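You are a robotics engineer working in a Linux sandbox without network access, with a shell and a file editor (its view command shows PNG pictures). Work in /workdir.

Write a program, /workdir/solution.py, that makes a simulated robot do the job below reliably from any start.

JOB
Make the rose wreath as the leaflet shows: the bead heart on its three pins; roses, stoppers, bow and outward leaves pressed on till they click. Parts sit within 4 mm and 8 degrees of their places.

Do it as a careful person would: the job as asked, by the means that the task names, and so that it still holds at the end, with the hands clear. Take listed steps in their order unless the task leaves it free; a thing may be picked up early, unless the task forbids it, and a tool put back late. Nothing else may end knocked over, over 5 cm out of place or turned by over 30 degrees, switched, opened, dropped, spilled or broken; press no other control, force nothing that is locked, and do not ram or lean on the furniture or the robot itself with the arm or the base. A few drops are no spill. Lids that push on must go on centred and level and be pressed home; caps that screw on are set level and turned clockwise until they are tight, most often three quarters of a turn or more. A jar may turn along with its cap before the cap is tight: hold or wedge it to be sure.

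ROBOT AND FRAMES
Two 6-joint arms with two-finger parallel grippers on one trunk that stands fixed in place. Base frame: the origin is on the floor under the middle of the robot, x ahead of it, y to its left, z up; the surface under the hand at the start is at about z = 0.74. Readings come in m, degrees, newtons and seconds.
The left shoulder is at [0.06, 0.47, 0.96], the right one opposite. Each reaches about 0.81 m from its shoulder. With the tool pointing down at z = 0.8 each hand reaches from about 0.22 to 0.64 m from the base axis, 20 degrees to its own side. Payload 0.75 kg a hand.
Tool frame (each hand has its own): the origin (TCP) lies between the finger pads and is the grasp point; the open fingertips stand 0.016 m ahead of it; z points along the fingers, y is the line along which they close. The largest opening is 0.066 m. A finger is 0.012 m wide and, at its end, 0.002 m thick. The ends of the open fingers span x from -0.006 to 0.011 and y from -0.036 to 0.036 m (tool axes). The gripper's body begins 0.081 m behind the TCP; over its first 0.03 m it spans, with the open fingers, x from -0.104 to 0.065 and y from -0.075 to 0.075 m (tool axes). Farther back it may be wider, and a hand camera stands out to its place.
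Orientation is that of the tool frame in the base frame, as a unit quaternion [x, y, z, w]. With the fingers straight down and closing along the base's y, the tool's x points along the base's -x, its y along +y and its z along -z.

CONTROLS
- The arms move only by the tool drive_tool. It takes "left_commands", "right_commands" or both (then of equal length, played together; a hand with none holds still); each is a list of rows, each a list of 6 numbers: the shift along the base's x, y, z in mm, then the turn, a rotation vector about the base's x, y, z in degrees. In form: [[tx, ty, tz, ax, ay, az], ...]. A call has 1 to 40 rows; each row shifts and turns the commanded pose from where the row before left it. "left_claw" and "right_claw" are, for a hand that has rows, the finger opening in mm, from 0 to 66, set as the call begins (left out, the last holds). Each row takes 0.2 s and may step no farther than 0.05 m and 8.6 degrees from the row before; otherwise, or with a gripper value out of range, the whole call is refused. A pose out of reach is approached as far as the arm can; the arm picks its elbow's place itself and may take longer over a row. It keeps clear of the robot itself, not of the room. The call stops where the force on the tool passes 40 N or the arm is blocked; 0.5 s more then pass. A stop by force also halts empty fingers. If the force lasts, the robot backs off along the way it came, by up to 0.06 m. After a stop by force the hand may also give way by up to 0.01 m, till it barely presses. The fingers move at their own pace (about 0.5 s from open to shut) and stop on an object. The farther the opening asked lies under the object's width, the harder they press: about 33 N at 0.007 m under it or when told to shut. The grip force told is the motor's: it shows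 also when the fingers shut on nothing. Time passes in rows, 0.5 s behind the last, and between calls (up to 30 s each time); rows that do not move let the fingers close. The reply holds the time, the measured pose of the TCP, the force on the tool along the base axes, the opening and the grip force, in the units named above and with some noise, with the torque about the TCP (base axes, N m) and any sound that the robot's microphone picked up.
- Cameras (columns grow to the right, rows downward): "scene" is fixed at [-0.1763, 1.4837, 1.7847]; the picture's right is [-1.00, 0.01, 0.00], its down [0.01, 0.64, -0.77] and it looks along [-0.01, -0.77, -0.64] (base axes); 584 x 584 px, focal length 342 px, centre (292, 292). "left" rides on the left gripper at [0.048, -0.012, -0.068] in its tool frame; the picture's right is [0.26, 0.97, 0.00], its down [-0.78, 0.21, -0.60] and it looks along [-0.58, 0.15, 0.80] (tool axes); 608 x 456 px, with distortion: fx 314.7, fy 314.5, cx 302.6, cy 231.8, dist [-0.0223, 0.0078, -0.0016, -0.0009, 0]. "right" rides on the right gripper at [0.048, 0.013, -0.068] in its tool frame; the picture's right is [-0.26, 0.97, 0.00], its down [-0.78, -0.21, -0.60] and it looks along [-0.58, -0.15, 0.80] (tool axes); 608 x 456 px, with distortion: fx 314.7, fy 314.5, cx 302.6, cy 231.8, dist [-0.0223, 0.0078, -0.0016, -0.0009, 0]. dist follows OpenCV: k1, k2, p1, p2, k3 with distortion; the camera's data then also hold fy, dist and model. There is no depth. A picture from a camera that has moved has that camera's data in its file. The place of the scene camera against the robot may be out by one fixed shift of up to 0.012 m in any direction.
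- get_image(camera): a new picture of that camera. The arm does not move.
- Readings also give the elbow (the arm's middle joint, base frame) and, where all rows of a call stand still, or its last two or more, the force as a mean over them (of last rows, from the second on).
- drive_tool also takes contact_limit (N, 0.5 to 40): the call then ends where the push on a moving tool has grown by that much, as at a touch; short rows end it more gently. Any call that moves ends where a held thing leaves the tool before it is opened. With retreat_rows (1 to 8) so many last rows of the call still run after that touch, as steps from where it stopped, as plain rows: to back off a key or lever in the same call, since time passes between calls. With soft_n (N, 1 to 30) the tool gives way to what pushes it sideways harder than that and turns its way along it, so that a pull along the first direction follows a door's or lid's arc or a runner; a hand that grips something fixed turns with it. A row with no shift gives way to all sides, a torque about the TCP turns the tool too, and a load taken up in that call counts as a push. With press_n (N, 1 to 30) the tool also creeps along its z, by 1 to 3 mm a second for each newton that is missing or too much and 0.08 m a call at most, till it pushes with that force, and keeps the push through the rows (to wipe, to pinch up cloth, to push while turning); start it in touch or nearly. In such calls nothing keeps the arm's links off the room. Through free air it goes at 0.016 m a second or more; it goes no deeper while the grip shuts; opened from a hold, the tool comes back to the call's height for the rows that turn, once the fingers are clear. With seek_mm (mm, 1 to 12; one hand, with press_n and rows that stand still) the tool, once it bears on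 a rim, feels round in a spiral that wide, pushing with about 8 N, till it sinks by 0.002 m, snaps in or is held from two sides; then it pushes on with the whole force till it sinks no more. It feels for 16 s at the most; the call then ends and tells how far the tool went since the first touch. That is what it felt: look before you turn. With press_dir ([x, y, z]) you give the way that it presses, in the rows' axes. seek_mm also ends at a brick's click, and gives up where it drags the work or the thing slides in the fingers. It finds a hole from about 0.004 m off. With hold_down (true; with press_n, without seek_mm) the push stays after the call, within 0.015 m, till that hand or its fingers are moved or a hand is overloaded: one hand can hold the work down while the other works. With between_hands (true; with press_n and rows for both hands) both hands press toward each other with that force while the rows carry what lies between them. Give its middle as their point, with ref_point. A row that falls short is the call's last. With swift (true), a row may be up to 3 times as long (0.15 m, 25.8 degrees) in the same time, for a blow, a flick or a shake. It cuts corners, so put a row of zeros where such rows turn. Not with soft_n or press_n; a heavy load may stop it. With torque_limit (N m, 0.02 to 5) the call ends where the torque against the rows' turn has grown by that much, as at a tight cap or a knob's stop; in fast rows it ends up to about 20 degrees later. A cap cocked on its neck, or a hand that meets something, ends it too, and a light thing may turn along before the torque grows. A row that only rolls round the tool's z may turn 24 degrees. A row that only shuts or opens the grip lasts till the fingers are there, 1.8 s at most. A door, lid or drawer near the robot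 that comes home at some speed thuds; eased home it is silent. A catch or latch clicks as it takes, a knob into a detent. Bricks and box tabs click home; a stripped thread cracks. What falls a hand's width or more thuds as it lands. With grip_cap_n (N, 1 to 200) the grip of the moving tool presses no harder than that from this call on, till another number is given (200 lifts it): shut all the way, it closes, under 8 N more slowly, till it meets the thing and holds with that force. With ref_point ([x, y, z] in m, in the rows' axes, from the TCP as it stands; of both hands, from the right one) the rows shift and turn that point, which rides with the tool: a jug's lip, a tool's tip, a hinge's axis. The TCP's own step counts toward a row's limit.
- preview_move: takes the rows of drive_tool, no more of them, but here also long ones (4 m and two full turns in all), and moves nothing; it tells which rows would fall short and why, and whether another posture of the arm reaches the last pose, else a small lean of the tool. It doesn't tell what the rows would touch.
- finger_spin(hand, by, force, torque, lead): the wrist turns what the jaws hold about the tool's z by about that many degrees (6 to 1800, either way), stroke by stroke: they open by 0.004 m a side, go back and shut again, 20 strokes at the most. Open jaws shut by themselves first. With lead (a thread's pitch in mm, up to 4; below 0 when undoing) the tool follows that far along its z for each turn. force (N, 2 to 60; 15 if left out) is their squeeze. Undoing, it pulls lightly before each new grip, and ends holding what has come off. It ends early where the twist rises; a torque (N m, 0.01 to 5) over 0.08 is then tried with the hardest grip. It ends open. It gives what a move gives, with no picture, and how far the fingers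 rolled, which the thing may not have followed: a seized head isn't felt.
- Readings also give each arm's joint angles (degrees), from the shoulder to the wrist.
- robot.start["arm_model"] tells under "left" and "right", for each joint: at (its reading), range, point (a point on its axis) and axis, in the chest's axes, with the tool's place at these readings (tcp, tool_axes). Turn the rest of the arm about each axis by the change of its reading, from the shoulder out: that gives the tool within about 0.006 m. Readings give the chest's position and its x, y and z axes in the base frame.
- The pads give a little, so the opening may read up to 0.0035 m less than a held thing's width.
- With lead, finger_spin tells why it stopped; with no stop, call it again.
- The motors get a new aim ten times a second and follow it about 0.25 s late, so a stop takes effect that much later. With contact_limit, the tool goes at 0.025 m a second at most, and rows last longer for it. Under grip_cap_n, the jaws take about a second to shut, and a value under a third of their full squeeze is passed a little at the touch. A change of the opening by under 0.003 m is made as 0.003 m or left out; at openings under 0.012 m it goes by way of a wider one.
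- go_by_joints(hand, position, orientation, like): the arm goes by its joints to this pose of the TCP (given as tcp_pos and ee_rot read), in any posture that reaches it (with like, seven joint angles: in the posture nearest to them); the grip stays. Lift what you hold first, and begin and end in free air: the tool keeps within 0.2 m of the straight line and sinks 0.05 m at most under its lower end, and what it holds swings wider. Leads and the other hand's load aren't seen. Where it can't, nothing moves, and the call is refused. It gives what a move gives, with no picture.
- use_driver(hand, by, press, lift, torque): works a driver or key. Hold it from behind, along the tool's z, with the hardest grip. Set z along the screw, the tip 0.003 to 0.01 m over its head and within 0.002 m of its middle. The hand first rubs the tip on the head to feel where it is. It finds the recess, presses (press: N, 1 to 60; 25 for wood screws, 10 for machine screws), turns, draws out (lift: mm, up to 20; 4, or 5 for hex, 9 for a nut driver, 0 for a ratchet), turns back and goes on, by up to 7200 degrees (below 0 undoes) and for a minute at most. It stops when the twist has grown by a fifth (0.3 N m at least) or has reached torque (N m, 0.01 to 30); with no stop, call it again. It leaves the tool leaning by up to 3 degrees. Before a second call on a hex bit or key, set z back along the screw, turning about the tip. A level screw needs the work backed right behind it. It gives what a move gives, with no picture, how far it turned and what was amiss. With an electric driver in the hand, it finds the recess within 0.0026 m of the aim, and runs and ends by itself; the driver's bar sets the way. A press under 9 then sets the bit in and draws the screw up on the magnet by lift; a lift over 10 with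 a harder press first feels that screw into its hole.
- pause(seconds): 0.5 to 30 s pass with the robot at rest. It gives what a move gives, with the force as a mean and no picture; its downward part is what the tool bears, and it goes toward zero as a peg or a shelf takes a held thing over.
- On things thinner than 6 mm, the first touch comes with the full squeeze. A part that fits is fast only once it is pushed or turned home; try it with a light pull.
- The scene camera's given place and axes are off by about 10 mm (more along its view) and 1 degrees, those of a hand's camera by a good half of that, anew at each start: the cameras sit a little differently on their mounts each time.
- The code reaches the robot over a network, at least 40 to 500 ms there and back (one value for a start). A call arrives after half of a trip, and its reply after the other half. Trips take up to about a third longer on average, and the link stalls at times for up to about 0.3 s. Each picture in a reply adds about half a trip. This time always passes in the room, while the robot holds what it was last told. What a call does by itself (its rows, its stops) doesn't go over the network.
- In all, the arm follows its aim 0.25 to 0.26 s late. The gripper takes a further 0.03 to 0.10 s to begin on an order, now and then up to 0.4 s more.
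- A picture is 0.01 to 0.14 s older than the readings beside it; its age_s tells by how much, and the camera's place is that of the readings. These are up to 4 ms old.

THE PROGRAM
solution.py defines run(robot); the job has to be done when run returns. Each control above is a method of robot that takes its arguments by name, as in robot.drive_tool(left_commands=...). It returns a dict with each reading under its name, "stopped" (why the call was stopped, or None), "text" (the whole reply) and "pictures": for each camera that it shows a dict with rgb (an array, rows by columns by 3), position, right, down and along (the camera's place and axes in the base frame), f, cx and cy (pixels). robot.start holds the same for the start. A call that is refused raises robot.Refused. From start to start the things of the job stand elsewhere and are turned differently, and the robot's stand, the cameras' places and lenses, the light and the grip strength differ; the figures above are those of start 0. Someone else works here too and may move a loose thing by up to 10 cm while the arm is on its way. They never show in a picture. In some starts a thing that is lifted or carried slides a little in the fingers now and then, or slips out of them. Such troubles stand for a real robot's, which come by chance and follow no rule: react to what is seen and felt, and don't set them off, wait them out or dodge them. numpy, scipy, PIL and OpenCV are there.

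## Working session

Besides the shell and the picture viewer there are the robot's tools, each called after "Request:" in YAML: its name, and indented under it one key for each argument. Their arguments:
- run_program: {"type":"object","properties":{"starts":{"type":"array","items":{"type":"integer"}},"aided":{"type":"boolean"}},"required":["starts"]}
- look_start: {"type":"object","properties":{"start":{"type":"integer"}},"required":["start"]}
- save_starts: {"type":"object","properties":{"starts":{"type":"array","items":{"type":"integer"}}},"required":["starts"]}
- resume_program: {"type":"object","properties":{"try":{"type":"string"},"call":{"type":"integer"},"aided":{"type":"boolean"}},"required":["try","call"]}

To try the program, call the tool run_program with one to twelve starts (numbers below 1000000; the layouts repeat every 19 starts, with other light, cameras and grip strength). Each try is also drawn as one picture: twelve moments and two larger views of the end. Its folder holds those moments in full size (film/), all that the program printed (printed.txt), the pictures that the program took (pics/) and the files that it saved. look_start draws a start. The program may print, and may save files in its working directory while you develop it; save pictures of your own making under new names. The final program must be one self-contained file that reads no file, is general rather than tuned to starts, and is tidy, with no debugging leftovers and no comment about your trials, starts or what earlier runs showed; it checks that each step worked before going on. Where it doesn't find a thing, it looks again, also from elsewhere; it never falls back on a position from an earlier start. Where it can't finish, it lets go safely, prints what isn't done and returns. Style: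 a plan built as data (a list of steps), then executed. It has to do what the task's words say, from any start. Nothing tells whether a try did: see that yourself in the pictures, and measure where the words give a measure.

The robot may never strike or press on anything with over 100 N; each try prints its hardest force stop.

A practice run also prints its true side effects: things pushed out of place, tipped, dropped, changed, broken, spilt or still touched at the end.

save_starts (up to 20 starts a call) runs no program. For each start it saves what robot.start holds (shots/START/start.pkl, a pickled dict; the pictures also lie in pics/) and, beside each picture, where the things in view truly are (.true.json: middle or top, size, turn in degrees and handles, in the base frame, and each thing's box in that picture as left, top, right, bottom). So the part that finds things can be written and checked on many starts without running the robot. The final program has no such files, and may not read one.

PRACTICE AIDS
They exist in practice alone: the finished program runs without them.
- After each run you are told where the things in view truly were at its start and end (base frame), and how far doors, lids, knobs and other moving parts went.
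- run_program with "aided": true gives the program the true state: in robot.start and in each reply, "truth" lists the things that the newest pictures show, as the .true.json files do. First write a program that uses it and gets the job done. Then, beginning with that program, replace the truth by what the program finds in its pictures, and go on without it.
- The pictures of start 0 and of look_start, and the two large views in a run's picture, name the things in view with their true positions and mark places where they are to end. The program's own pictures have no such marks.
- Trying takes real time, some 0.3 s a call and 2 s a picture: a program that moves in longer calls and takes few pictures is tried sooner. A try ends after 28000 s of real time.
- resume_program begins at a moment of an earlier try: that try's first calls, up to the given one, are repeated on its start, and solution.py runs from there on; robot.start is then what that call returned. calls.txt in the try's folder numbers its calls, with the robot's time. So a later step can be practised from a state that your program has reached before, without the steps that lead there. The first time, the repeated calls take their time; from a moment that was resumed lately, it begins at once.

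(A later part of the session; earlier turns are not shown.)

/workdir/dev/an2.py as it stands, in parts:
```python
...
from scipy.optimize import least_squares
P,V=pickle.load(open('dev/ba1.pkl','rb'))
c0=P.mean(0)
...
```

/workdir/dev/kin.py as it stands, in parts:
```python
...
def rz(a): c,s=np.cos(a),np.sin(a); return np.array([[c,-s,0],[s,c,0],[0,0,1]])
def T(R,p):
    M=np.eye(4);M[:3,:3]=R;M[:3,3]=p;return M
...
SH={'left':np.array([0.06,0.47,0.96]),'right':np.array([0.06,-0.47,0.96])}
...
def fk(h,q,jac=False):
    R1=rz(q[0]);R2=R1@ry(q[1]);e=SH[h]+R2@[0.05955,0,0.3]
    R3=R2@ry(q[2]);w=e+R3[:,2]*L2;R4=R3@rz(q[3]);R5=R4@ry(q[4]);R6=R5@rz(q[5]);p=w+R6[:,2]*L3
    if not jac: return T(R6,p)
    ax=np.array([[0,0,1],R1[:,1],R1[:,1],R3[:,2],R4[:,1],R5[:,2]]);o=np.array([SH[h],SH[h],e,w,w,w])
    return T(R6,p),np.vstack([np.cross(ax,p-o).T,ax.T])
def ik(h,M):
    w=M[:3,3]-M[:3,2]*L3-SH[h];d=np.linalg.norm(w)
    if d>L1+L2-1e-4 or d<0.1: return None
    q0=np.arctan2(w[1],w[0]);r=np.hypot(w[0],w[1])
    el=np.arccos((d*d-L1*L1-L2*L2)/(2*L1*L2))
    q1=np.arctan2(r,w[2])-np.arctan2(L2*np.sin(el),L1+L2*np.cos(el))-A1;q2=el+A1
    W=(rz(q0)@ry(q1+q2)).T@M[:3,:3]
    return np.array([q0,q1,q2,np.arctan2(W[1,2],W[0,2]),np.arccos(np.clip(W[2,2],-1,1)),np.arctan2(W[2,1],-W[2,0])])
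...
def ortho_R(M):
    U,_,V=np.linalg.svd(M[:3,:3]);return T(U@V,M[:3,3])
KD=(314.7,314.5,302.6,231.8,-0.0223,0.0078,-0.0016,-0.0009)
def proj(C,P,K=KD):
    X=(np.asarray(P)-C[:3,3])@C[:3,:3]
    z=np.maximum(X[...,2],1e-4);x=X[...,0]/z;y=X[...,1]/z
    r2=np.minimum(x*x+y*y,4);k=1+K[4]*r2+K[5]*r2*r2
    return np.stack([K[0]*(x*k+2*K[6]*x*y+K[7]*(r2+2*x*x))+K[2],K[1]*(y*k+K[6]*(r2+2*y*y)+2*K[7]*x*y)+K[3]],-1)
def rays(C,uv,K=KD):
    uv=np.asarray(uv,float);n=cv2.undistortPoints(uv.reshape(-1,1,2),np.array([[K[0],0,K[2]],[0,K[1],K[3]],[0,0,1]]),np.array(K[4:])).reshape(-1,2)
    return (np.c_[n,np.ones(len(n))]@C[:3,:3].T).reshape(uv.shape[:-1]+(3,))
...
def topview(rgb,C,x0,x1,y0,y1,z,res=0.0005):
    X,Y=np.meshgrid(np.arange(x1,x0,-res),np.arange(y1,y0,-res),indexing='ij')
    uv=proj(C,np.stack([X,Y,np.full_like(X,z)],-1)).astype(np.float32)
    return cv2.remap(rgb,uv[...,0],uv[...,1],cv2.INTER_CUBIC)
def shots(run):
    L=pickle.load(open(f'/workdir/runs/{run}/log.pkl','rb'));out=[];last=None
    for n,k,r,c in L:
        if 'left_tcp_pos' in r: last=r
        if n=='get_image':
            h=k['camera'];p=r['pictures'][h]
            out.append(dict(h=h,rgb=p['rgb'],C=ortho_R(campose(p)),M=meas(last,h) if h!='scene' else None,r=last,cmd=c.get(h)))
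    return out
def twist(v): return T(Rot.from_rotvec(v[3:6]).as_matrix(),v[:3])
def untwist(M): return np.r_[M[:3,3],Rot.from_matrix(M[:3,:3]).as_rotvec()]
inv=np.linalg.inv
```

```bash
cd /workdir; python3 - <<'E'
import sys; sys.path.insert(0,'dev')
from kin import *
from PIL import Image
ims=[]
for run in ['004_start3','004_start7']:
    S=shots(run)
    for h in SH:
        X=np.array([untwist(inv(s['M'])@s['C']) for s in S if s['h']==h])
        print(run,h,X.mean(0)*1e3,X.std(0)*1e3, (np.abs(X-X.mean(0)).max(0)*1e3).round(2))
        if run.endswith('3'):
            A=np.array([s['rgb'] for s in S if s['h']==h][:40]); ims.append(np.clip(np.percentile(A,70,axis=0)*1.8,0,255).astype(np.uint8))
Image.fromarray(np.hstack(ims)).resize((1824,684),Image.BICUBIC).save('view/a.png')
E
```

```text
004_start3 left [  47.795   -12.8957  -69.1608 -545.7697 -416.7407 1264.3196] [0.2652 0.2767 0.1699 1.0979 1.2729 0.8884] [0.7  0.73 0.61 2.22 3.26 2.44]
004_start3 right [  48.6095   12.1351  -67.7248 -449.9958 -583.7584 1757.4303] [0.206  0.4267 0.2844 1.1723 0.8922 0.7108] [0.45 0.89 0.98 3.62 2.36 1.76]
004_start7 left [  46.9195  -12.4091  -68.5548 -543.3174 -417.9981 1264.5831] [0.225  0.2043 0.1807 1.1089 0.9035 0.7272] [0.59 0.44 0.43 3.08 2.01 1.57]
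004_start7 right [  46.8815   12.8852  -67.406  -448.7849 -582.3437 1759.8371] [0.2009 0.2849 0.1966 1.035  0.9629 0.8916] [0.5  0.89 0.43 2.47 2.06 2.35]
```

View /workdir/view/a.png

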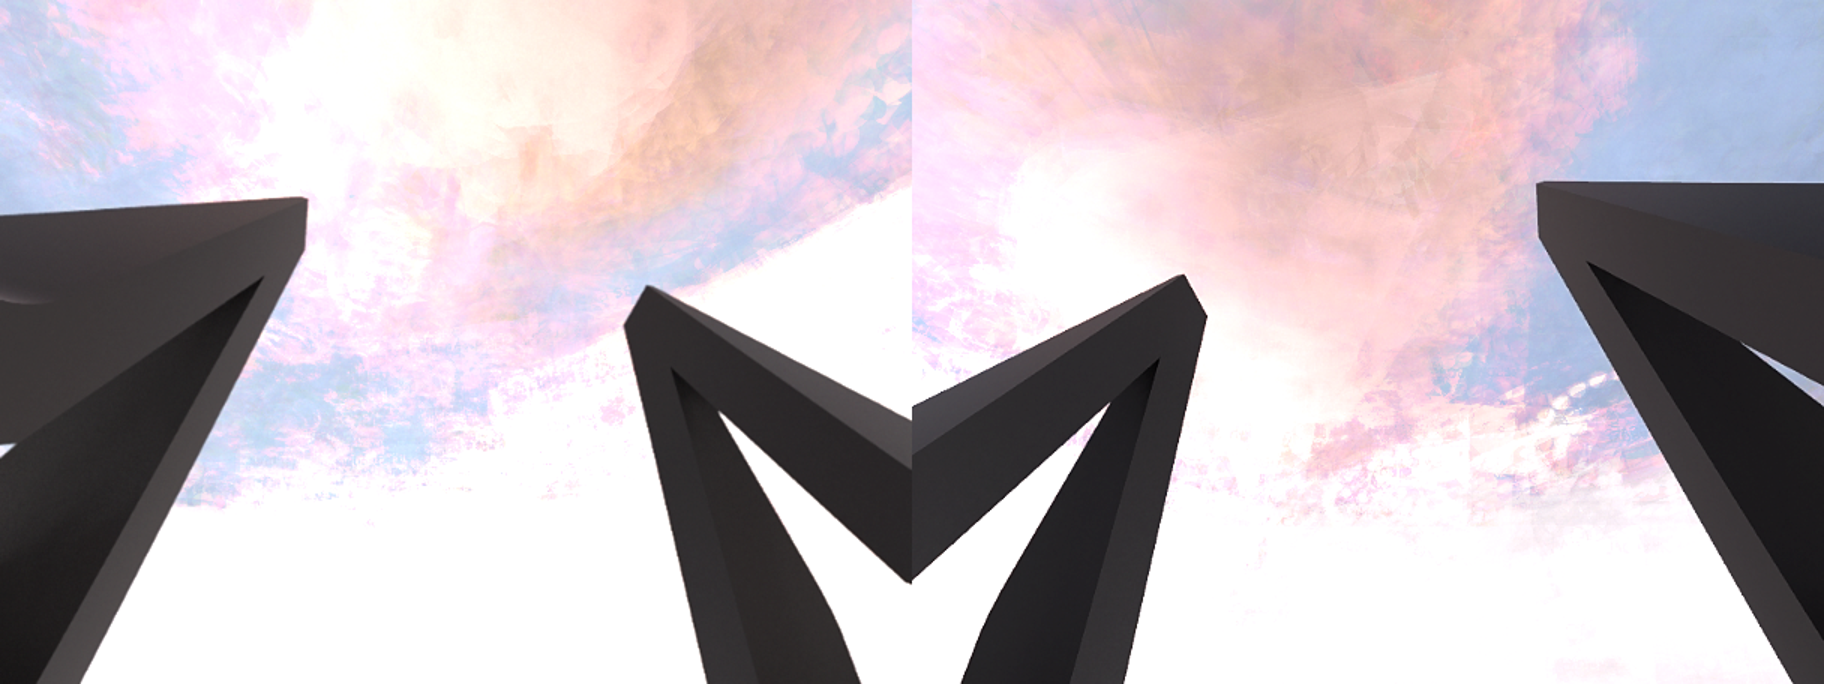

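```bash
cd /workdir; cat > dev/ba2.py <<'E'
import sys; sys.path.insert(0,'dev')
from kin import *
from scipy.optimize import least_squares
from scipy.sparse import lil_matrix
P,V=pickle.load(open('dev/ba1.pkl','rb'))
V=[v for v in V if len(v[3])>=8 and v[1]!=98]
keys=[(r,h) for r in ['004_start3','004_start7'] for h in SH]
X0={k:ortho_R(np.mean([inv(v[0]['M'])@v[0]['C'] for v in V if (v[0]['run'],v[0]['h'])==k],0)) for k in keys}
XN={h:ortho_R(np.mean([X0[k] for k in keys if k[1]==h],0)) for h in SH}
print({h:untwist(XN[h]) for h in SH})
for v in V: v[0]['q']=ik(v[0]['h'],v[0]['C']@inv(X0[v[0]['run'],v[0]['h']]))
c=P.mean(0);P=(P-c)*0.955+c-[0.392,0.07,0]
pairs=[(0,3),(1,2),(4,7),(5,6),(8,9),(12,13),(14,15)]
def mkP(p):
    Q=np.zeros((16,3))
    for k,(a,b) in enumerate(pairs): Q[a,:2]=p[2*k:2*k+2];Q[b,:2]=Q[a,:2]*[1,-1]
    Q[10,0]=p[14];Q[11,0]=p[15];Q[:11,2]=0.776;Q[11,2]=p[16];Q[12:14,2]=p[17];Q[14:,2]=p[18]
    return Q
p0=np.r_[np.ravel([P[a,:2] for a,b in pairs]),P[10,0],P[11,0],0.772,0.772,0.772]
def cam(a,k,q,F):
    return twist(a[12:18])@fk(k[1],q+a[6:12])@T(np.eye(3),a[:3])@XN[k[1]]@twist(np.r_[0,0,0,a[3:6]])
def res(x,free=True):
    Q=mkP(x);K=np.array(KD);K[:2]*=1+x[97]*0;out=[]
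    for s,i,C,ok,u in V:
        k=(s['run'],s['h']);j=keys.index(k);a=x[19+18*j:37+18*j];F=x[91+3*(j//2):94+3*(j//2)]
        Pw=Q[ok]@rz(F[2]).T+[0.392+F[0],0.07+F[1],0]
        K=np.array(KD);K[:2]*=1+x[97+3*j];K[2:4]+=x[98+3*j:100+3*j]
        out.append((proj(cam(a,k,s['q'],F),Pw,K)-u).ravel()/0.6)
    A=x[19:91].reshape(4,18)
    return np.r_[np.concatenate(out),(A/np.r_[[0.006]*3,[0.01]*3,[0.06]*6,[0.003]*3,[0.003]*3]).ravel(),x[91:97]/0.02,(x[14]-p0[14])/1e-4,x[97:]/np.tile([0.01,2,2],4)]
s=least_squares(res,np.r_[p0,np.zeros(78+12)],loss='soft_l1',x_scale='jac');x=s.x
print(mkP(x)*1e3);n=sum(2*len(v[3]) for v in V);print('rms',np.sqrt(np.mean(s.fun[:n]**2))*0.6,np.median(abs(s.fun[:n]))*0.6)
A=x[19:91].reshape(4,18)
for k,a in zip(keys,A): print(k,(a[:3]*1e3).round(1),np.degrees(a[3:12]).round(2),(a[12:15]*1e3).round(1),np.degrees(a[15:]).round(2))
print(x[91:97],x[97:].reshape(4,3))
for j,pts in [(0,[(306,198),(305,250),(648,286),(624,325)]),(1,[(1184-912,275),(1207-912,316),(1537-912,184),(1538-912,237)])]:
    a=A[j];X=T(np.eye(3),a[:3])@XN[keys[j][1]]@twist(np.r_[0,0,0,a[3:6]])
    d=rays(X,(np.array(pts)+0.5)/1.5-0.5);y=np.array([-1,-1,1,1])*0.033
    print((X[:3,3]+d*((y-X[1,3])/d[:,1])[:,None])*1e3)
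pickle.dump((x,XN,keys,mkP(x)),open('dev/ba2.pkl','wb'))
E
time python3 dev/ba2.py
```

```text
{'left': array([ 0.0474, -0.0127, -0.0689, -0.5447, -0.4174,  1.2644]), 'right': array([ 0.0477,  0.0125, -0.0676, -0.4493, -0.5831,  1.7586])}
[[  78.6066   91.0463  776.    ]
 [  82.5348   35.9986  776.    ]
 [  82.5348  -35.9986  776.    ]
 [  78.6066  -91.0463  776.    ]
 [  27.5093   80.065   776.    ]
 [  30.5201   27.0151  776.    ]
 [  30.5201  -27.0151  776.    ]
 [  27.5093  -80.065   776.    ]
 [ -18.4804   28.0348  776.    ]
 [ -18.4804  -28.0348  776.    ]
 [ -60.5094    0.      776.    ]
 [-125.4096    0.      771.8883]
 [  39.8691  150.1439  772.2482]
 [  39.8691 -150.1439  772.2482]
 [ 141.2663   97.876   772.1036]
 [ 141.2663  -97.876   772.1036]]
rms 0.40613439419612835 0.17838314042798234
('004_start3', 'left') [-4.1 -2.9  2.3] [-0.34 -0.21 -0.04  0.43  0.07  0.48  1.   -0.84  2.57] [0.4 1.8 4.2] [ 0.04 -0.06 -0.  ]
('004_start3', 'right') [-6.9 -1.6  2.8] [ 0.02 -0.1   0.   -0.18 -0.05 -0.25  3.   -2.25  2.65] [-0.3 -2.   4.1] [-0.15  0.18 -0.01]
('004_start7', 'left') [-9.3 -0.9 10.9] [ 0.48 -0.23 -0.13  1.43  0.08  0.24 -4.03  2.48  0.39] [0.3 2.  5.3] [-0.17 -0.17  0.  ]
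('004_start7', 'right') [-4.6  0.1 -1.3] [-0.44  0.57  0.3  -0.36  0.42  0.04  1.7   1.04 -0.73] [ 0.  -2.1  5.3] [-0.15 -0.37 -0.01]
[-0.005   0.0063  0.0134 -0.021   0.0026  0.0023] [[-0.0004 -0.661  -0.747 ]
 [-0.0017 -0.7441 -0.3481]
 [-0.0009 -0.1578 -1.2537]
 [-0.0018 -0.6119 -0.984 ]]
[[  9.9925 -33.      12.6419]
 [ -1.1165 -33.      15.1091]
 [  8.4713  33.      14.9968]
 [ -1.4921  33.      15.4883]]
[[  9.0944 -33.      14.4604]
 [ -0.4577 -33.      14.5794]
 [  8.0156  33.      18.0978]
 [ -2.6691  33.      19.272 ]]
real	0m57.491s
user	1m1.400s
sys	0m0.048s
```

```bash
cd /workdir; sed -i 's/KD=(314.7,314.5,302.6,231.8/KD=(314.7,314.5,302.1,231.3/' dev/kin.py; cat > dev/an3.py <<'E'
import sys; sys.path.insert(0,'dev')
from kin import *
from scipy.optimize import least_squares
from PIL import Image
P0,V=pickle.load(open('dev/ba1.pkl','rb'))
x,XN,keys,P=pickle.load(open('dev/ba2.pkl','rb'));P=P-[0.00052,0,0]
S=[s for r in ['004_start3','004_start7'] for s in shots(r)]
W=[]
for s,i,C,ok,u in V:
    if len(ok)<9 or i==98: continue
    C=C.copy();C[:3,3]=(C[:3,3]-P0.mean(0))*0.955+P.mean(0)
    C=C@twist(least_squares(lambda v:(proj(C@twist(v),P[ok])-u).ravel(),np.zeros(6),loss='soft_l1',f_scale=0.3).x)
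    W.append((S[i]['rgb'],C,ok,s['h'],s['run']))
pickle.dump((P,W),open('dev/views.pkl','wb'))
def top(z,run,res=0.0004):
    acc=[]
    for rgb,C,ok,h,r in W:
        if r!=run or C[2,3]<0.91 : continue
        a=topview(rgb,C,-0.17,0.18,-0.19,0.19,z,res).astype(np.float16);a[a.max(2)<60]=np.nan;acc.append(a/np.nanmean(a[300:500,400:550].astype(np.float32))*150 if np.isfinite(a[300:500,400:550]).any() else a)
    return np.nan_to_num(np.nanmedian(np.array(acc[::2],np.float32),0)).clip(0,255).astype(np.uint8)
Image.fromarray(np.hstack([top(0.767,'004_start7'),top(0.763,'004_start7')])).save('view/a.png')
E
time python3 dev/an3.py 2>&1 | tail -3
```

```text
/workdir/dev/an3.py:20: RuntimeWarning: All-NaN slice encountered
  return np.nan_to_num(np.nanmedian(np.array(acc[::2],np.float32),0)).clip(0,255).astype(np.uint8)
real	0m24.679s
user	0m20.331s
sys	0m5.428s
```

View /workdir/view/a.png

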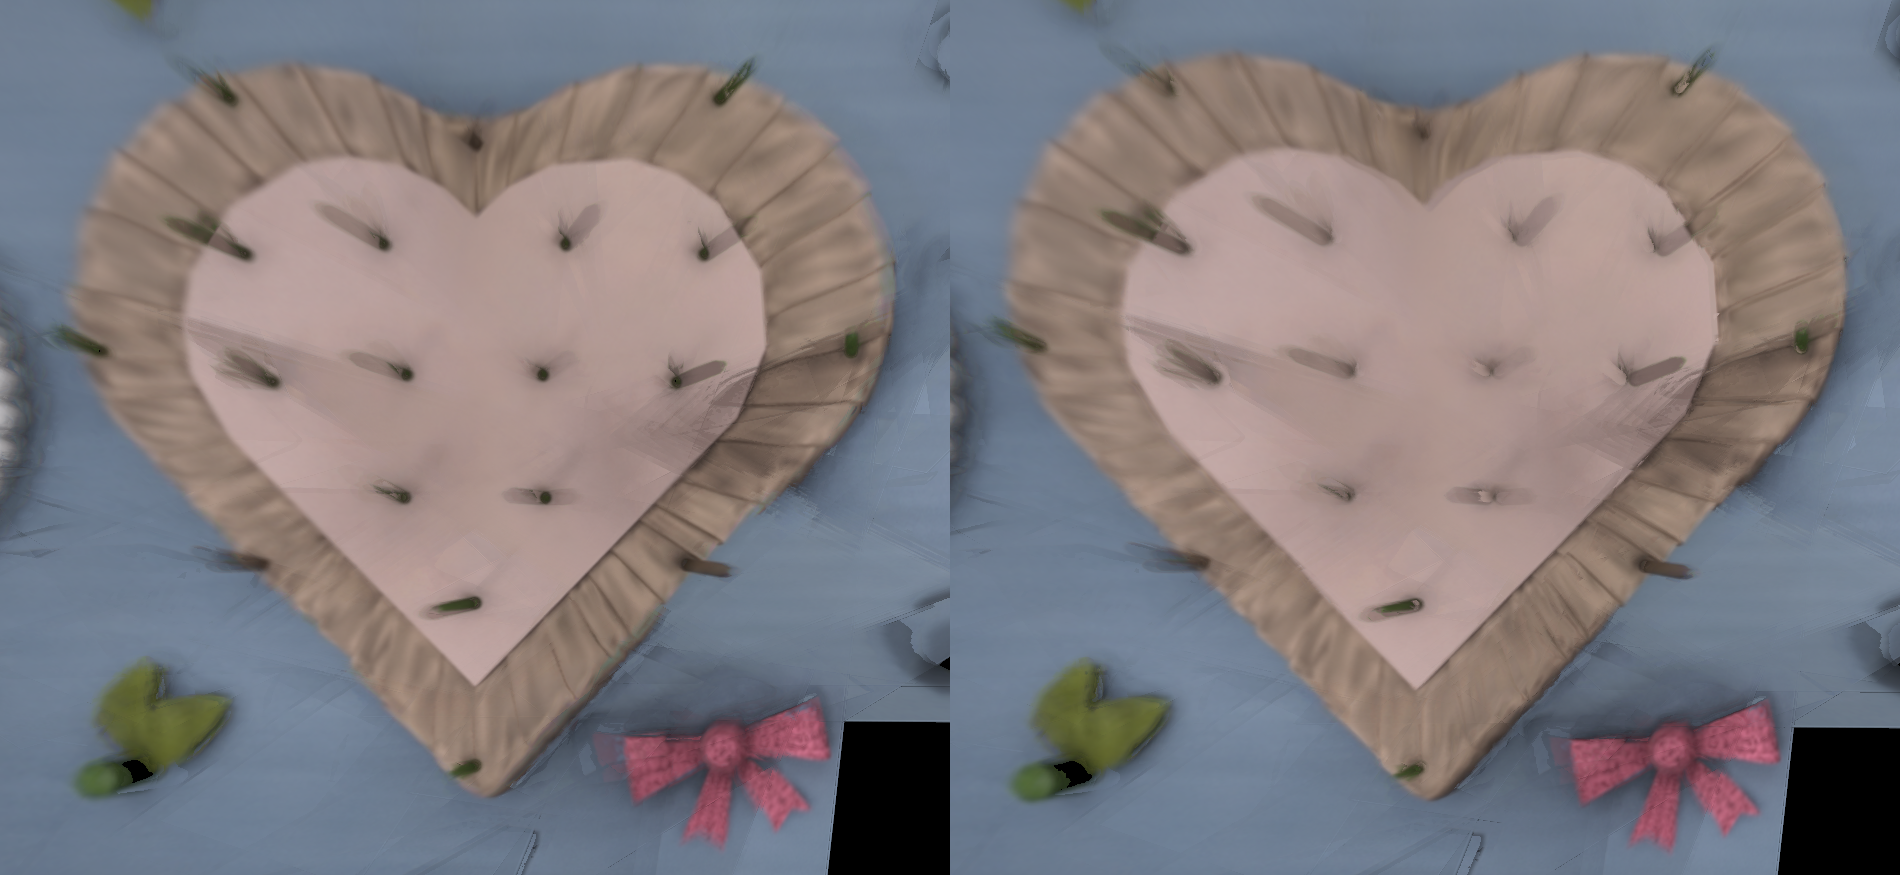

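```bash
cd /workdir; cat > dev/an4.py <<'E'
import sys; sys.path.insert(0,'dev')
from kin import *
from PIL import Image, ImageDraw
P,W=pickle.load(open('dev/views.pkl','rb'))
def side(rgb,C,p,z0=0.76,z1=0.79,w=0.006,res=0.0001):
    d=np.r_[p[:2]-C[:2,3],0];d/=np.linalg.norm(d);l=np.array([d[1],-d[0],0])
    Z,U=np.meshgrid(np.arange(z1,z0,-res),np.arange(-w,w,res),indexing='ij')
    X=np.r_[p[:2],0]+U[...,None]*l+Z[...,None]*[0,0,1.]
    uv=proj(C,X).astype(np.float32);return cv2.remap(rgb,uv[...,0],uv[...,1],cv2.INTER_CUBIC)
rows=[]
for group in [[P[5],P[1],P[4],P[7]],[P[12],P[13],P[11],P[14]],[np.array([0.123,0,0.775]),np.array([-0.046,0.085,0.775]),np.array([-0.046,-0.085,0.775]),np.array([0.123,0,0.775])]]:
    row=[]
    for p in group:
        sc=[]
        for i,(rgb,C,ok,h,r) in enumerate(W):
            u=proj(C,p);d=p-C[:3,3]
            if not(10<u[0]<600 and 10<u[1]<445): continue
            a=side(rgb,C,p,res=0.001)
            if np.median(a.max(2))<70: continue
            sc.append((abs(d[2])/np.linalg.norm(d)*np.linalg.norm(d)**0.5,i))
        for s,i in sorted(sc)[:12:4]:
            rgb,C=W[i][:2];d=p-C[:3,3]
            im=Image.fromarray(side(rgb,C,p));D=ImageDraw.Draw(im);D.text((2,2),'%.0f'%np.degrees(np.arcsin(-d[2]/np.linalg.norm(d))),fill=(255,255,0))
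            for k in range(0,300,50): D.line([(0,k),(15,k)],fill=(255,0,0))
            D.line([(60,0),(60,10)],fill=(255,0,0));D.line([(60,290),(60,300)],fill=(255,0,0))
            row.append(np.array(im)[:300,:120])
    rows.append(np.hstack(row))
Image.fromarray(np.vstack(rows)).save('view/a.png')
E
python3 dev/an4.py
```

```text
(no output)
```

View /workdir/view/a.png

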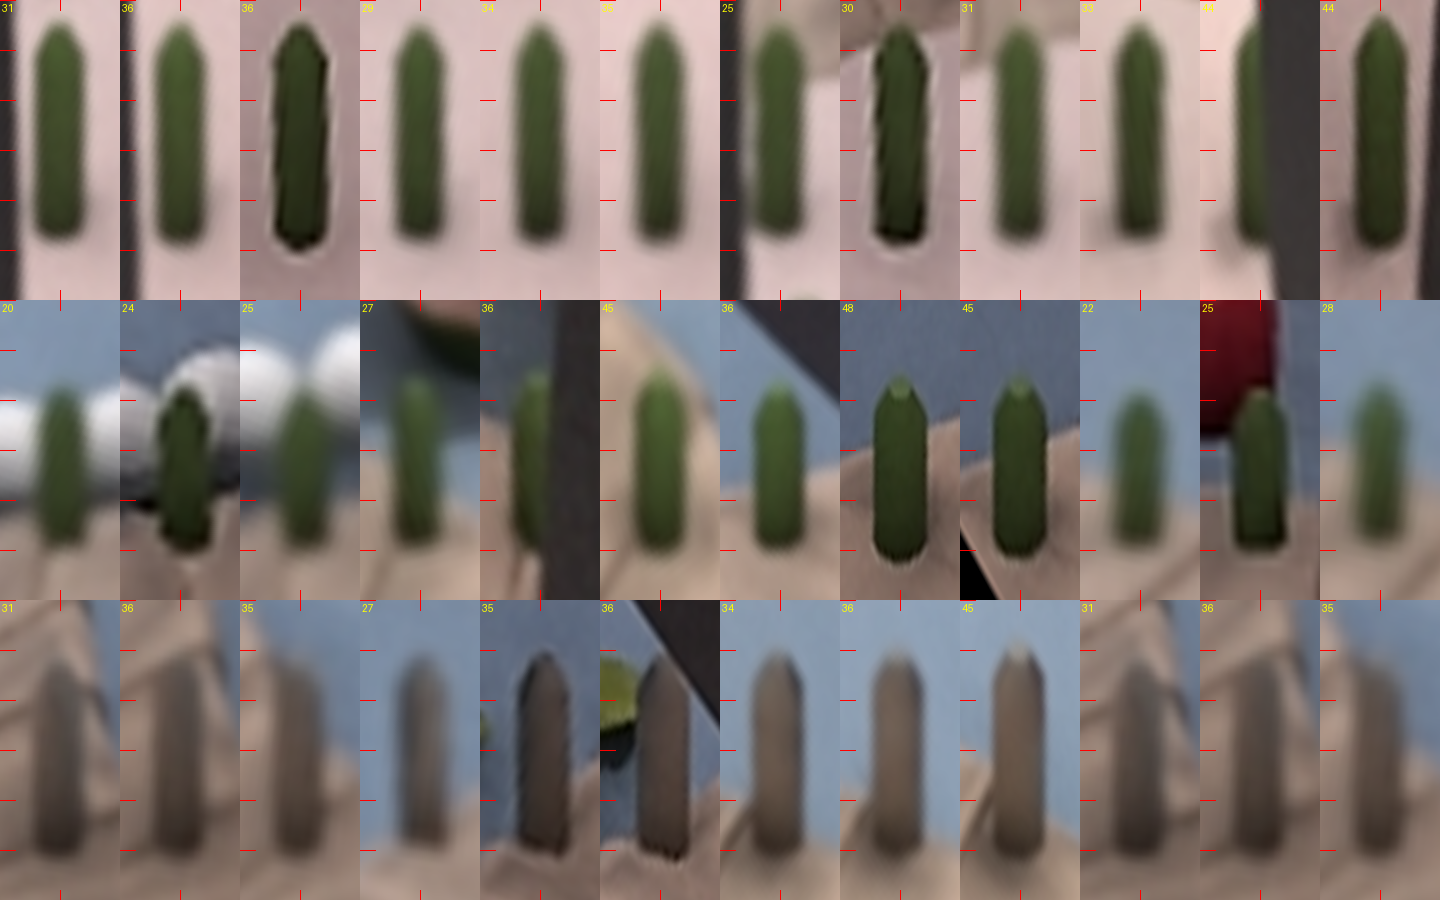

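```bash
mkdir -p /workdir/src; cd /workdir; cat > src/a_base.py <<'E'
import itertools
from collections import namedtuple

import cv2
import numpy as np
from scipy.optimize import least_squares
from scipy.spatial.transform import Rotation

TABLE = 0.74
HANDS = ("left", "right")
inv = np.linalg.inv
norm = np.linalg.norm
rad = np.radians


class Trouble(Exception):
    """A step did not go as planned."""


# ---------------------------------------------------------------- poses

def rot_y(a):
    c, s = np.cos(a), np.sin(a)
    return np.array([[c, 0, s], [0, 1, 0], [-s, 0, c]])


def rot_z(a):
    c, s = np.cos(a), np.sin(a)
    return np.array([[c, -s, 0], [s, c, 0], [0, 0, 1]])


def frame(rot=None, pos=(0, 0, 0)):
    m = np.eye(4)
    m[:3, 3] = pos
    if rot is not None:
        m[:3, :3] = rot
    return m


def twist(v):
    """The pose with shift v[:3] and rotation vector v[3:]."""
    return frame(cv2.Rodrigues(np.array(v[3:6], float))[0], v[:3])


def turn_between(a, b):
    """Rotation vector, in base axes, that turns pose a into pose b."""
    return Rotation.from_matrix(b[:3, :3] @ a[:3, :3].T).as_rotvec()


def level(x, y, z, yaw):
    return frame(rot_z(yaw), (x, y, z))


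def shifted(m, d):
    return frame(m[:3, :3], m[:3, 3] + d)


def raised(m, dz):
    return shifted(m, (0, 0, dz))


def apply(m, points):
    return np.asarray(points) @ m[:3, :3].T + m[:3, 3]


def wrap(a):
    return (a + np.pi) % (2 * np.pi) - np.pi


def yaw_of(m):
    return np.arctan2(m[1, 0] - m[0, 1], m[0, 0] + m[1, 1])


def tool_pose(pos, heading, lean):
    """Fingers down, the camera looking along heading, the fingertips swung that way by lean."""
    return frame(rot_z(heading) @ rot_y(-lean) @ np.diag([-1.0, 1, -1]), pos)


def circle(radius, z=0.0, n=24):
    a = np.arange(n) * 2 * np.pi / n
    return np.c_[radius * np.cos(a), radius * np.sin(a), np.full(n, z)]
E
cat > src/b_arm.py <<'E'


# ---------------------------------------------------------------- arms

class Arm:
    """One arm: its kinematics, their calibration, and motion that allows for joint friction.

    Joint vectors q are the motors' readings: pan, shoulder, elbow, roll, pitch, spin.
    Poses are true ones unless a name says otherwise."""

    UPPER, CRANK, FORE, HAND = np.hypot(0.3, 0.05955), np.arctan2(0.05955, 0.3), 0.3, 0.1997
    LOW, HIGH = rad([-170, -100, 22, -120, 12, -170]), rad([170, 68, 172, 120, 122, 170])
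    FRICTION = rad([0.28, 0.76, 0.52, 0.15, 0.1, 0.35])

    def __init__(self, robot, side):
        self.robot, self.side, self.reply = robot, side, robot.start
        model = robot.start["arm_model"][side]
        self.shoulder = np.array(robot.start["chest position"]) + model["point"][1]
        told = frame(Rotation.from_matrix(np.transpose(model["tool_axes"])).as_matrix(), robot.start[side + "_tcp_pos"])
        self.told_mount = inv(told) @ camera_pose(robot.start["pictures"][side])
        self.aim = None
        self.sag = np.zeros(6)
        self.set_errors(np.zeros(18))

    def set_errors(self, errors):
        """Camera mount (6), joint zeros (6) and the place of the arm's foot (6)."""
        self.errors = errors
        self.mount = twist(np.r_[errors[:3], 0, 0, 0]) @ self.told_mount @ twist(np.r_[0, 0, 0, errors[3:6]])
        self.zeros = errors[6:12]
        self.foot = frame(pos=self.shoulder) @ twist(errors[12:]) @ frame(pos=-self.shoulder)

    def forward(self, q):
        upper = rot_z(q[0]) @ rot_y(q[1])
        fore = upper @ rot_y(q[2])
        tool = fore @ rot_z(q[3]) @ rot_y(q[4]) @ rot_z(q[5])
        reach = upper @ [np.sin(self.CRANK), 0, np.cos(self.CRANK)] * self.UPPER + fore[:, 2] * self.FORE
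        return frame(tool, self.shoulder + reach + tool[:, 2] * self.HAND)

    def inverse(self, m):
        """Joint angles for a pose; beyond the arm's reach, those of the stretched arm."""
        w = m[:3, 3] - m[:3, 2] * self.HAND - self.shoulder
        bend = np.arccos(np.clip((w @ w - self.UPPER ** 2 - self.FORE ** 2) / (2 * self.UPPER * self.FORE), -1, 1))
        pan = np.arctan2(w[1], w[0])
        lift = (np.arctan2(np.hypot(w[0], w[1]), w[2]) - self.CRANK
                - np.arctan2(self.FORE * np.sin(bend), self.UPPER + self.FORE * np.cos(bend)))
        r = (rot_z(pan) @ rot_y(lift + bend + self.CRANK)).T @ m[:3, :3]
        return np.array([pan, lift, bend + self.CRANK, np.arctan2(r[1, 2], r[0, 2]),
                         np.arccos(np.clip(r[2, 2], -1, 1)), np.arctan2(r[2, 1], -r[2, 0])])

    def pose_at(self, q):
        return self.foot @ self.forward(q + self.zeros)

    def joints_for(self, m):
        return self.inverse(inv(self.foot) @ m) - self.zeros

    def margin(self, m):
        """How far the joints stay from their limits at this pose, in radians."""
        q = self.joints_for(m)
        return min((q - self.LOW).min(), (self.HIGH - q).min())

    def jacobian(self, q):
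        here = self.forward(q)
        steps = [self.forward(q + d) for d in np.eye(6) * 1e-5]
        return np.array([np.r_[m[:3, 3] - here[:3, 3], turn_between(here, m)] for m in steps]).T / 1e-5

    def bearing(self, pos):
        return np.arctan2(pos[1] - self.shoulder[1], pos[0] - self.shoulder[0])

    def read(self, name):
        return self.reply[f"{self.side}_{name}"]

    @property
    def told_pose(self):
        return frame(Rotation.from_quat(self.read("ee_rot")).as_matrix(), self.read("tcp_pos"))

    @property
    def joints(self):
        return self.inverse(self.told_pose)

    @property
    def pose(self):
        return self.pose_at(self.joints)

    def anchor(self):
        """Make the commanded pose a known one. Only in free air."""
        here = self.told_pose
        self.reply = self.robot.go_by_joints(hand=self.side, position=here[:3, 3].tolist(),
                                             orientation=Rotation.from_matrix(here[:3, :3]).as_quat().tolist())
        self.aim = here

    def send(self, aims, rest=2, claw=None, **options):
        """Command these poses row by row. Returns why the call was stopped, if it was."""
        rows = []
        for aim in aims:
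            rows.append(np.r_[(aim[:3, 3] - self.aim[:3, 3]) * 1000, np.degrees(turn_between(self.aim, aim))].tolist())
            self.aim = aim
        rows += [[0.0] * 6] * rest
        if claw is not None:
            options[self.side + "_claw"] = float(claw * 1000)
        for first in range(0, len(rows), 40):
            self.reply = self.robot.drive_tool(**{self.side + "_commands": rows[first:first + 40]}, **options)
            if self.reply["stopped"]:
                self.aim = self.told_pose
                break
        return self.reply["stopped"]

    def line(self, start, end, step):
        """Commanded poses along a straight line; the wrist turns the way that its joints allow."""
        q0, q1 = self.inverse(start), self.inverse(end)
        n = int(max(1, np.ceil(norm(end[:3, 3] - start[:3, 3]) / step),
                    np.ceil(max(norm(turn_between(start, end)), abs(q1[5] - q0[5] - q1[0] + q0[0])) / rad(6))))
        return [frame(self.forward(q0 + (q1 - q0) * t)[:3, :3], start[:3, 3] + (end[:3, 3] - start[:3, 3]) * t)
                for t in np.arange(1, n + 1) / n]
E
cat > src/c_view.py <<'E'


# ---------------------------------------------------------------- pictures

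def camera_pose(picture):
    axes = np.transpose([picture["right"], picture["down"], picture["along"]])
    return frame(Rotation.from_matrix(axes).as_matrix(), picture["position"])


class View:
    """A picture of a hand camera, with the arm's joints as it was taken."""

    def __init__(self, arm, picture):
        self.arm = arm
        self.rgb = picture["rgb"].astype(np.float32)
        self.joints = arm.inverse(camera_pose(picture) @ inv(arm.told_mount))
        self.opening = arm.read("grip_width")
        self.focal = np.array([picture["f"], picture["fy"]])
        self.centre = np.array([picture["cx"], picture["cy"]]) - 0.5
        self.dist = np.array(picture["dist"][:4])
        self.refresh()

    def refresh(self):
        self.tool = self.arm.pose_at(self.joints)
        self.camera = self.tool @ self.arm.mount

    def project(self, points, camera=None):
        camera = self.camera if camera is None else camera
        p = (np.asarray(points) - camera[:3, 3]) @ camera[:3, :3]
        x, y = (p[..., i] / np.maximum(p[..., 2], 1e-3) for i in (0, 1))
        k1, k2, p1, p2 = self.dist
        r2 = np.minimum(x * x + y * y, 4)
        k = 1 + k1 * r2 + k2 * r2 * r2
        bent = [x * k + 2 * p1 * x * y + p2 * (r2 + 2 * x * x), y * k + p1 * (r2 + 2 * y * y) + 2 * p2 * x * y]
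        return np.stack(bent, -1) * self.focal + self.centre

    def rays(self, pixels):
        flat = (np.reshape(pixels, (-1, 1, 2)) - self.centre) / self.focal
        flat = cv2.undistortPoints(flat, np.eye(3), self.dist).reshape(-1, 2)
        return np.c_[flat, np.ones(len(flat))] @ self.camera[:3, :3].T

    def on_plane(self, pixels, z):
        d = self.rays(pixels)
        return self.camera[:3, 3] + d * ((z - self.camera[2, 3]) / np.minimum(d[:, 2], -1e-3))[:, None]

    def inside(self, pixels, border=3):
        size = np.array(self.rgb.shape[1::-1])
        return ((pixels > border) & (pixels < size - 1 - border)).all(-1)


def sample(image, pixels):
    pixels = np.asarray(pixels, np.float32)
    grid = pixels.reshape(len(pixels), -1, 2)
    values = cv2.remap(image, grid[..., 0], grid[..., 1], cv2.INTER_LINEAR, borderMode=cv2.BORDER_REPLICATE)
    return values.reshape(pixels.shape[:-1] + image.shape[2:])


def disc(size):
    return cv2.getStructuringElement(cv2.MORPH_ELLIPSE, (size, size))


def blur(image, sigma):
    return cv2.GaussianBlur(image, (0, 0), sigma)


def hull(pixels):
    return cv2.convexHull(np.asarray(pixels, np.float32))[:, 0]
E
cat > src/d_calib.py <<'E'


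# ---------------------------------------------------------------- the form and the calibration on it

def mirrored(*pairs):
    return [(x / 1000, s * y / 1000) for x, y in pairs for s in ((1, -1) if y else (1,))]


# The form's own frame: on the bench, x from the heart's tip toward its notch.
RED_PEGS = mirrored((30, 27))
CREAM_PEGS = mirrored((82, 36), (-61, 0))
PINK_PEGS = mirrored((78, 91), (27, 80), (-19, 28))
LEAF_PEGS = mirrored((140.7, 97.9), (39.3, 150.1))
BOW_PEG = (-0.126, 0.0)
PINS = mirrored((123, 0), (-46, 85))
PAD, RIM = 0.024, 0.023
ROSE_PEG_TOP, RIM_PEG_TOP, PIN_TOP = 0.044, 0.038, 0.041
GREEN_PEGS = ([(*p, PAD, ROSE_PEG_TOP) for p in RED_PEGS + CREAM_PEGS + PINK_PEGS]
              + [(*p, RIM, RIM_PEG_TOP) for p in LEAF_PEGS + [BOW_PEG]])
PEG_MIDDLES = np.array([(x, y, (foot + top) / 2 - 0.0006) for x, y, foot, top in GREEN_PEGS])
PEG_SHAPES = np.array([np.vstack([circle(0.0025, foot, 12), circle(0.0025, top - 0.0035, 12), circle(0.001, top, 12)])
                       + (x, y, 0) for x, y, foot, top in GREEN_PEGS])
ERROR_SPREAD = np.r_[[0.006] * 3, [0.008] * 3, 0.02, 0.008, 0.008, 0.05, 0.05, 0.05, [0.004] * 3, 0.003, 0.003, 0.001]


def green_spots(view):
    """Small dark green spots on a lighter ground, as rows of column, row and area."""
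    smooth = blur(view.rgb, 0.8)
    red = smooth[..., 0]
    ground = cv2.morphologyEx(red, cv2.MORPH_CLOSE, disc(23))
    count, labels, boxes, middles = cv2.connectedComponentsWithStats(((red < 0.62 * ground) & (ground > 45)).astype(np.uint8))
    spots = []
    for i in range(1, count):
        x, y, w, h, area = boxes[i]
        if not 12 < area < 1200 or max(w, h) > 75 or not view.inside(np.array([[x, y], [x + w, y + h]]), 1).all():
            continue
        own = labels[y:y + h, x:x + w] == i
        r, g, b = smooth[y:y + h, x:x + w][own].mean(0)
        if g > 0.85 * r and b < 0.9 * g and area > 0.8 * cv2.contourArea(hull(np.argwhere(own))):
            spots.append((*middles[i], area))
    return np.reshape(spots, (-1, 3))


def guess_form(view):
    """The form's pose by the pattern of its pegs, and how many of them agree."""
    found = view.on_plane(view.spots[:, :2], TABLE + PEG_MIDDLES[0, 2]) @ [1, 1j, 0] if len(view.spots) else []
    pegs = PEG_MIDDLES @ [1, 1j, 0]
    best, pose = 0, None
    first, second = np.array(list(itertools.permutations(range(11), 2))).T
    for a, b in itertools.combinations(found, 2):
        if not 0.04 < abs(b - a) < 0.13:
            continue
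        turns = (b - a) / (pegs[second] - pegs[first])
        for turn, i in zip(turns, first):
            if abs(abs(turn) - 1) < 0.12:
                placed = a + (pegs - pegs[i]) * turn
                score = np.exp(-(abs(placed[:, None] - found).min(1) / 0.007) ** 2).sum()
                if score > best:
                    origin = a - pegs[i] * turn
                    best, pose = score, level(origin.real, origin.imag, TABLE, np.angle(turn))
    return pose, best


def match_pegs(view, form, slack):
    """Which pegs the view shows, and where their middles are in it. Slack is in pixels."""
    if len(view.spots) < 3:
        return np.zeros(0, int), np.zeros((0, 2))
    points, spots = apply(form, PEG_MIDDLES), view.spots[:, :2]
    pixels = view.project(points)
    shifts = (spots[:, None] - pixels).reshape(-1, 2)
    shifts = np.vstack([shifts[norm(shifts, axis=1) < slack], [0, 0]])
    gaps = norm(pixels[None, :, None] + shifts[:, None, None] - spots, axis=3).min(2)
    pixels = pixels + shifts[np.exp(-(gaps / min(9, slack)) ** 2).sum(1).argmax()]
    camera = view.camera
    for limit in (12, 7, 3):
        gaps = norm(pixels[:, None] - spots, axis=2)
        seen = np.flatnonzero(gaps.min(1) < min(limit, slack))
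        own = gaps.argmin(1)[seen]
        if len(seen) < 3:
            return np.zeros(0, int), np.zeros((0, 2))
        fit = least_squares(lambda v: np.r_[(view.project(points[seen], view.camera @ twist(v)) - spots[own]).ravel(),
                                            v / np.repeat([0.01, 0.05], 3)], np.zeros(6), loss="soft_l1")
        camera = view.camera @ twist(fit.x)
        pixels = view.project(points, camera)
    whole, middles = [], []
    for peg, spot in zip(seen, view.spots[own]):
        m = cv2.moments(hull(view.project(apply(form, PEG_SHAPES[peg]), camera)))
        if 0.7 < spot[2] / m["m00"] < 1.45:
            whole.append(peg)
            middles.append(spot[:2] + pixels[peg] - np.array([m["m10"], m["m01"]]) / m["m00"])
    return np.array(whole, int), np.reshape(middles, (-1, 2))


def adjust(arms, views, form):
    """Fit both arms' errors and the form's pose to the pegs seen in the views. Returns that pose and the misfit."""
    def unpack(x):
        for i, arm in enumerate(arms):
            arm.set_errors(x[3 + 18 * i:21 + 18 * i] * ERROR_SPREAD)
        for view in views:
            view.refresh()
        return form @ level(x[0] * 0.02, x[1] * 0.02, 0, x[2] * 0.1)

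    def misfit(x):
        points = apply(unpack(x), PEG_MIDDLES)
        gaps = [(v.project(points[v.pegs]) - v.peg_pixels) / np.where(v.pegs < 11, 0.7, 1.5)[:, None] for v in views]
        return np.r_[np.concatenate(gaps).ravel(), x[:3] * 0.1, x[3:]]

    start = np.concatenate([np.zeros(3)] + [arm.errors / ERROR_SPREAD for arm in arms])
    fit = least_squares(misfit, start, loss="soft_l1", f_scale=1.5, ftol=1e-4)
    return unpack(fit.x), 0.7 * np.median(abs(fit.fun[:-len(start)]))
E
cat > dev/build.py <<'E'
import sys,glob
parts=sorted(glob.glob('/workdir/src/[a-y]_*.py'))
src=''.join(open(p).read() for p in parts)
open('/workdir/dev/core.py','w').write(src)
extra=''.join(open(p).read() for p in sys.argv[1:])
open('/workdir/solution.py','w').write(src+extra)
E
cat > dev/rec.py <<'E'


import pickle, time, io, zlib
np.set_printoptions(precision=4, suppress=True, linewidth=200)
class Recorder:
    def __init__(s, robot):
        s._r = robot; s.start = robot.start; s.Refused = robot.Refused; s.log = [('start', {}, robot.start)]; s.n = 0
    def __getattr__(s, name):
        f = getattr(s._r, name)
        def g(**kw):
            r = f(**kw); s.n += 1
            r2 = dict(r)
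            if r.get('pictures'):
                r2['pictures'] = {c: dict(p, rgb=cv2.imencode('.png', p['rgb'])[1]) for c, p in r['pictures'].items()}
            s.log.append((name, kw, r2)); return r
        return g
    def note(s, tag, **kw): s.log.append(('note', dict(kw, tag=tag), {}))
    def save(s): pickle.dump(s.log, open('log.pkl', 'wb'))
E
cat > dev/e3.py <<'E'

def run(robot):
    robot=Recorder(robot)
    try: go(robot)
    finally: robot.save()
def go(robot):
    arms=[Arm(robot,h) for h in HANDS];L,R=arms
    def mv(a,M,claw=None,rest=2):
        assert a.margin(M)>-0.02,(M,np.degrees(a.joints_for(M)))
        s=a.send(a.line(a.aim,a.forward(a.joints_for(M)),0.04),claw=claw,rest=rest)
        robot.note('aim',side=a.side,aim=a.aim)
        if s: print('stopped',s)
    def look(a):
        v=View(a,robot.get_image(camera=a.side)['pictures'][a.side]);v.spots=green_spots(v);return v
    def err(a): return np.degrees(a.inverse(a.aim)-a.joints).round(2)
    for a in arms:
        print(a.told_pose[:3,3]);a.anchor();print('anchored',err(a),a.reply['text'][:60].replace('\n',' '),a.reply['stopped'])
    v=View(L,robot.start['pictures']['left']);v.spots=green_spots(v)
    form,sc=guess_form(v);print(form[:2,3],np.degrees(yaw_of(form)),sc)
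    mv(R,tool_pose([0.3,-0.35,1.0],rad(20),0))
    for k in range(6):
        R.reply=robot.pause(seconds=0.5);print(R.read('tcp_pos'),err(R),R.read('ft_force'))
    views=[]
    c=apply(form,[0.02,0,0.03])
    for a in arms:
        for turn,lean,dist,side in [(0,0,.26,0),(50,-5,.24,0),(-50,-5,.24,0),(0,-20,.22,0),(25,22,.2,.05),(-25,22,.2,-.05),(0,10,.32,0),(90,0,.28,0),(-90,0,.28,0),(0,35,.2,0),(20,5,.18,-.05),(-20,10,.18,.05)]:
            for back in np.arange(0,0.2,0.01):
                M=tool_pose([0,0,0],a.bearing(c)+rad(turn),rad(lean));C=M@a.mount
                d=C[:3,2]*np.cos(0.22)-C[:3,1]*np.sin(0.22)
                b=a.bearing(c)
                M[:3,3]=c+M[:3,1]*side-d*dist-C[:3,3]-back*np.array([np.cos(b),np.sin(b),0])
                M[2,3]=max(M[2,3],0.84)
                if a.margin(M)>0.1: break
            mv(a,M,rest=3);v=look(a);v.pegs,v.peg_pixels=match_pegs(v,form,70);print(a.side,M[:3,3],round(back,2),len(v.spots),len(v.pegs))
            if len(v.pegs)>=6: views.append(v)
            if len(views) and (turn,lean) in [(0,0),(-50,-5),(-20,10)]:
                t=time.time();form,e=adjust(arms,views,form);print('adj',e,form[:2,3],np.degrees(yaw_of(form)),time.time()-t)
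        print(a.errors[:3]*1e3,np.degrees(a.errors[3:12]),a.errors[12:15]*1e3,np.degrees(a.errors[15:]))
        p=apply(form,[-0.02,0.05 if a is L else -0.08,0.12]);mv(a,tool_pose(p,a.bearing(p),rad(10)))
        for w in [0.05,0.035,0.02,0.0,0.066]:
            for dx in [0,0.03,-0.03]:
                mv(a,tool_pose(p+[dx,abs(dx)*(1 if a is L else -1),0],a.bearing(p)+dx*10,rad(10)),claw=w,rest=4);robot.note('finger',w=w);look(a)
        if a is L: mv(L,tool_pose([0.3,0.35,1.0],rad(-20),0))
    robot.note('calib',errors=[a.errors for a in arms],form=form)
    # the gripper from the side
    mv(R,tool_pose([0.30,-0.06,1.0],rad(90),rad(50)))
    for hd in [0,-45,-90,-135,-180]:
        mv(L,tool_pose([0.32,0.10,0.93],rad(hd),0),rest=3);robot.note('other',pose=L.pose);look(R)
    mv(L,tool_pose([0.3,0.35,1.0],rad(-20),0))
    mv(R,tool_pose([0.3,-0.25,1.0],rad(20),0))
    # survey
    for a,ys in [(R,[-0.35,-0.12]),(L,[0.25,0.45])]:
        for y in ys:
            for x,lean in [(0.22,0),(0.34,0),(0.46,10)]:
                mv(a,tool_pose([x,y,1.03],rad(15 if a is R else -15),rad(lean)),rest=3);robot.note('survey');look(a)
    # friction data: staircase
    rng=np.random.default_rng(0)
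    for a,p in [(L,[0.4,0.15,0.86]),(L,[0.3,0.35,0.86]),(R,[0.42,-0.0,0.87]),(R,[0.3,-0.3,0.87])]:
        if a is R and p[1]==0: mv(L,tool_pose([0.3,0.35,1.0],rad(-20),0))
        M=tool_pose(p,a.bearing(p),rad(15));mv(a,M);q=a.joints_for(M)
        for k in range(16):
            q2=q+rng.choice([-1,1],6)*rad(rng.uniform(0.3,1.6,6))
            a.send([a.forward(q2)],rest=int(rng.choice([1,2,4])));robot.note('aim',side=a.side,aim=a.aim)
            if k%4==0: a.reply=robot.pause(seconds=0.5);robot.note('aim',side=a.side,aim=a.aim)
E
python3 dev/build.py dev/rec.py dev/e3.py
```

```text
(no output)
```

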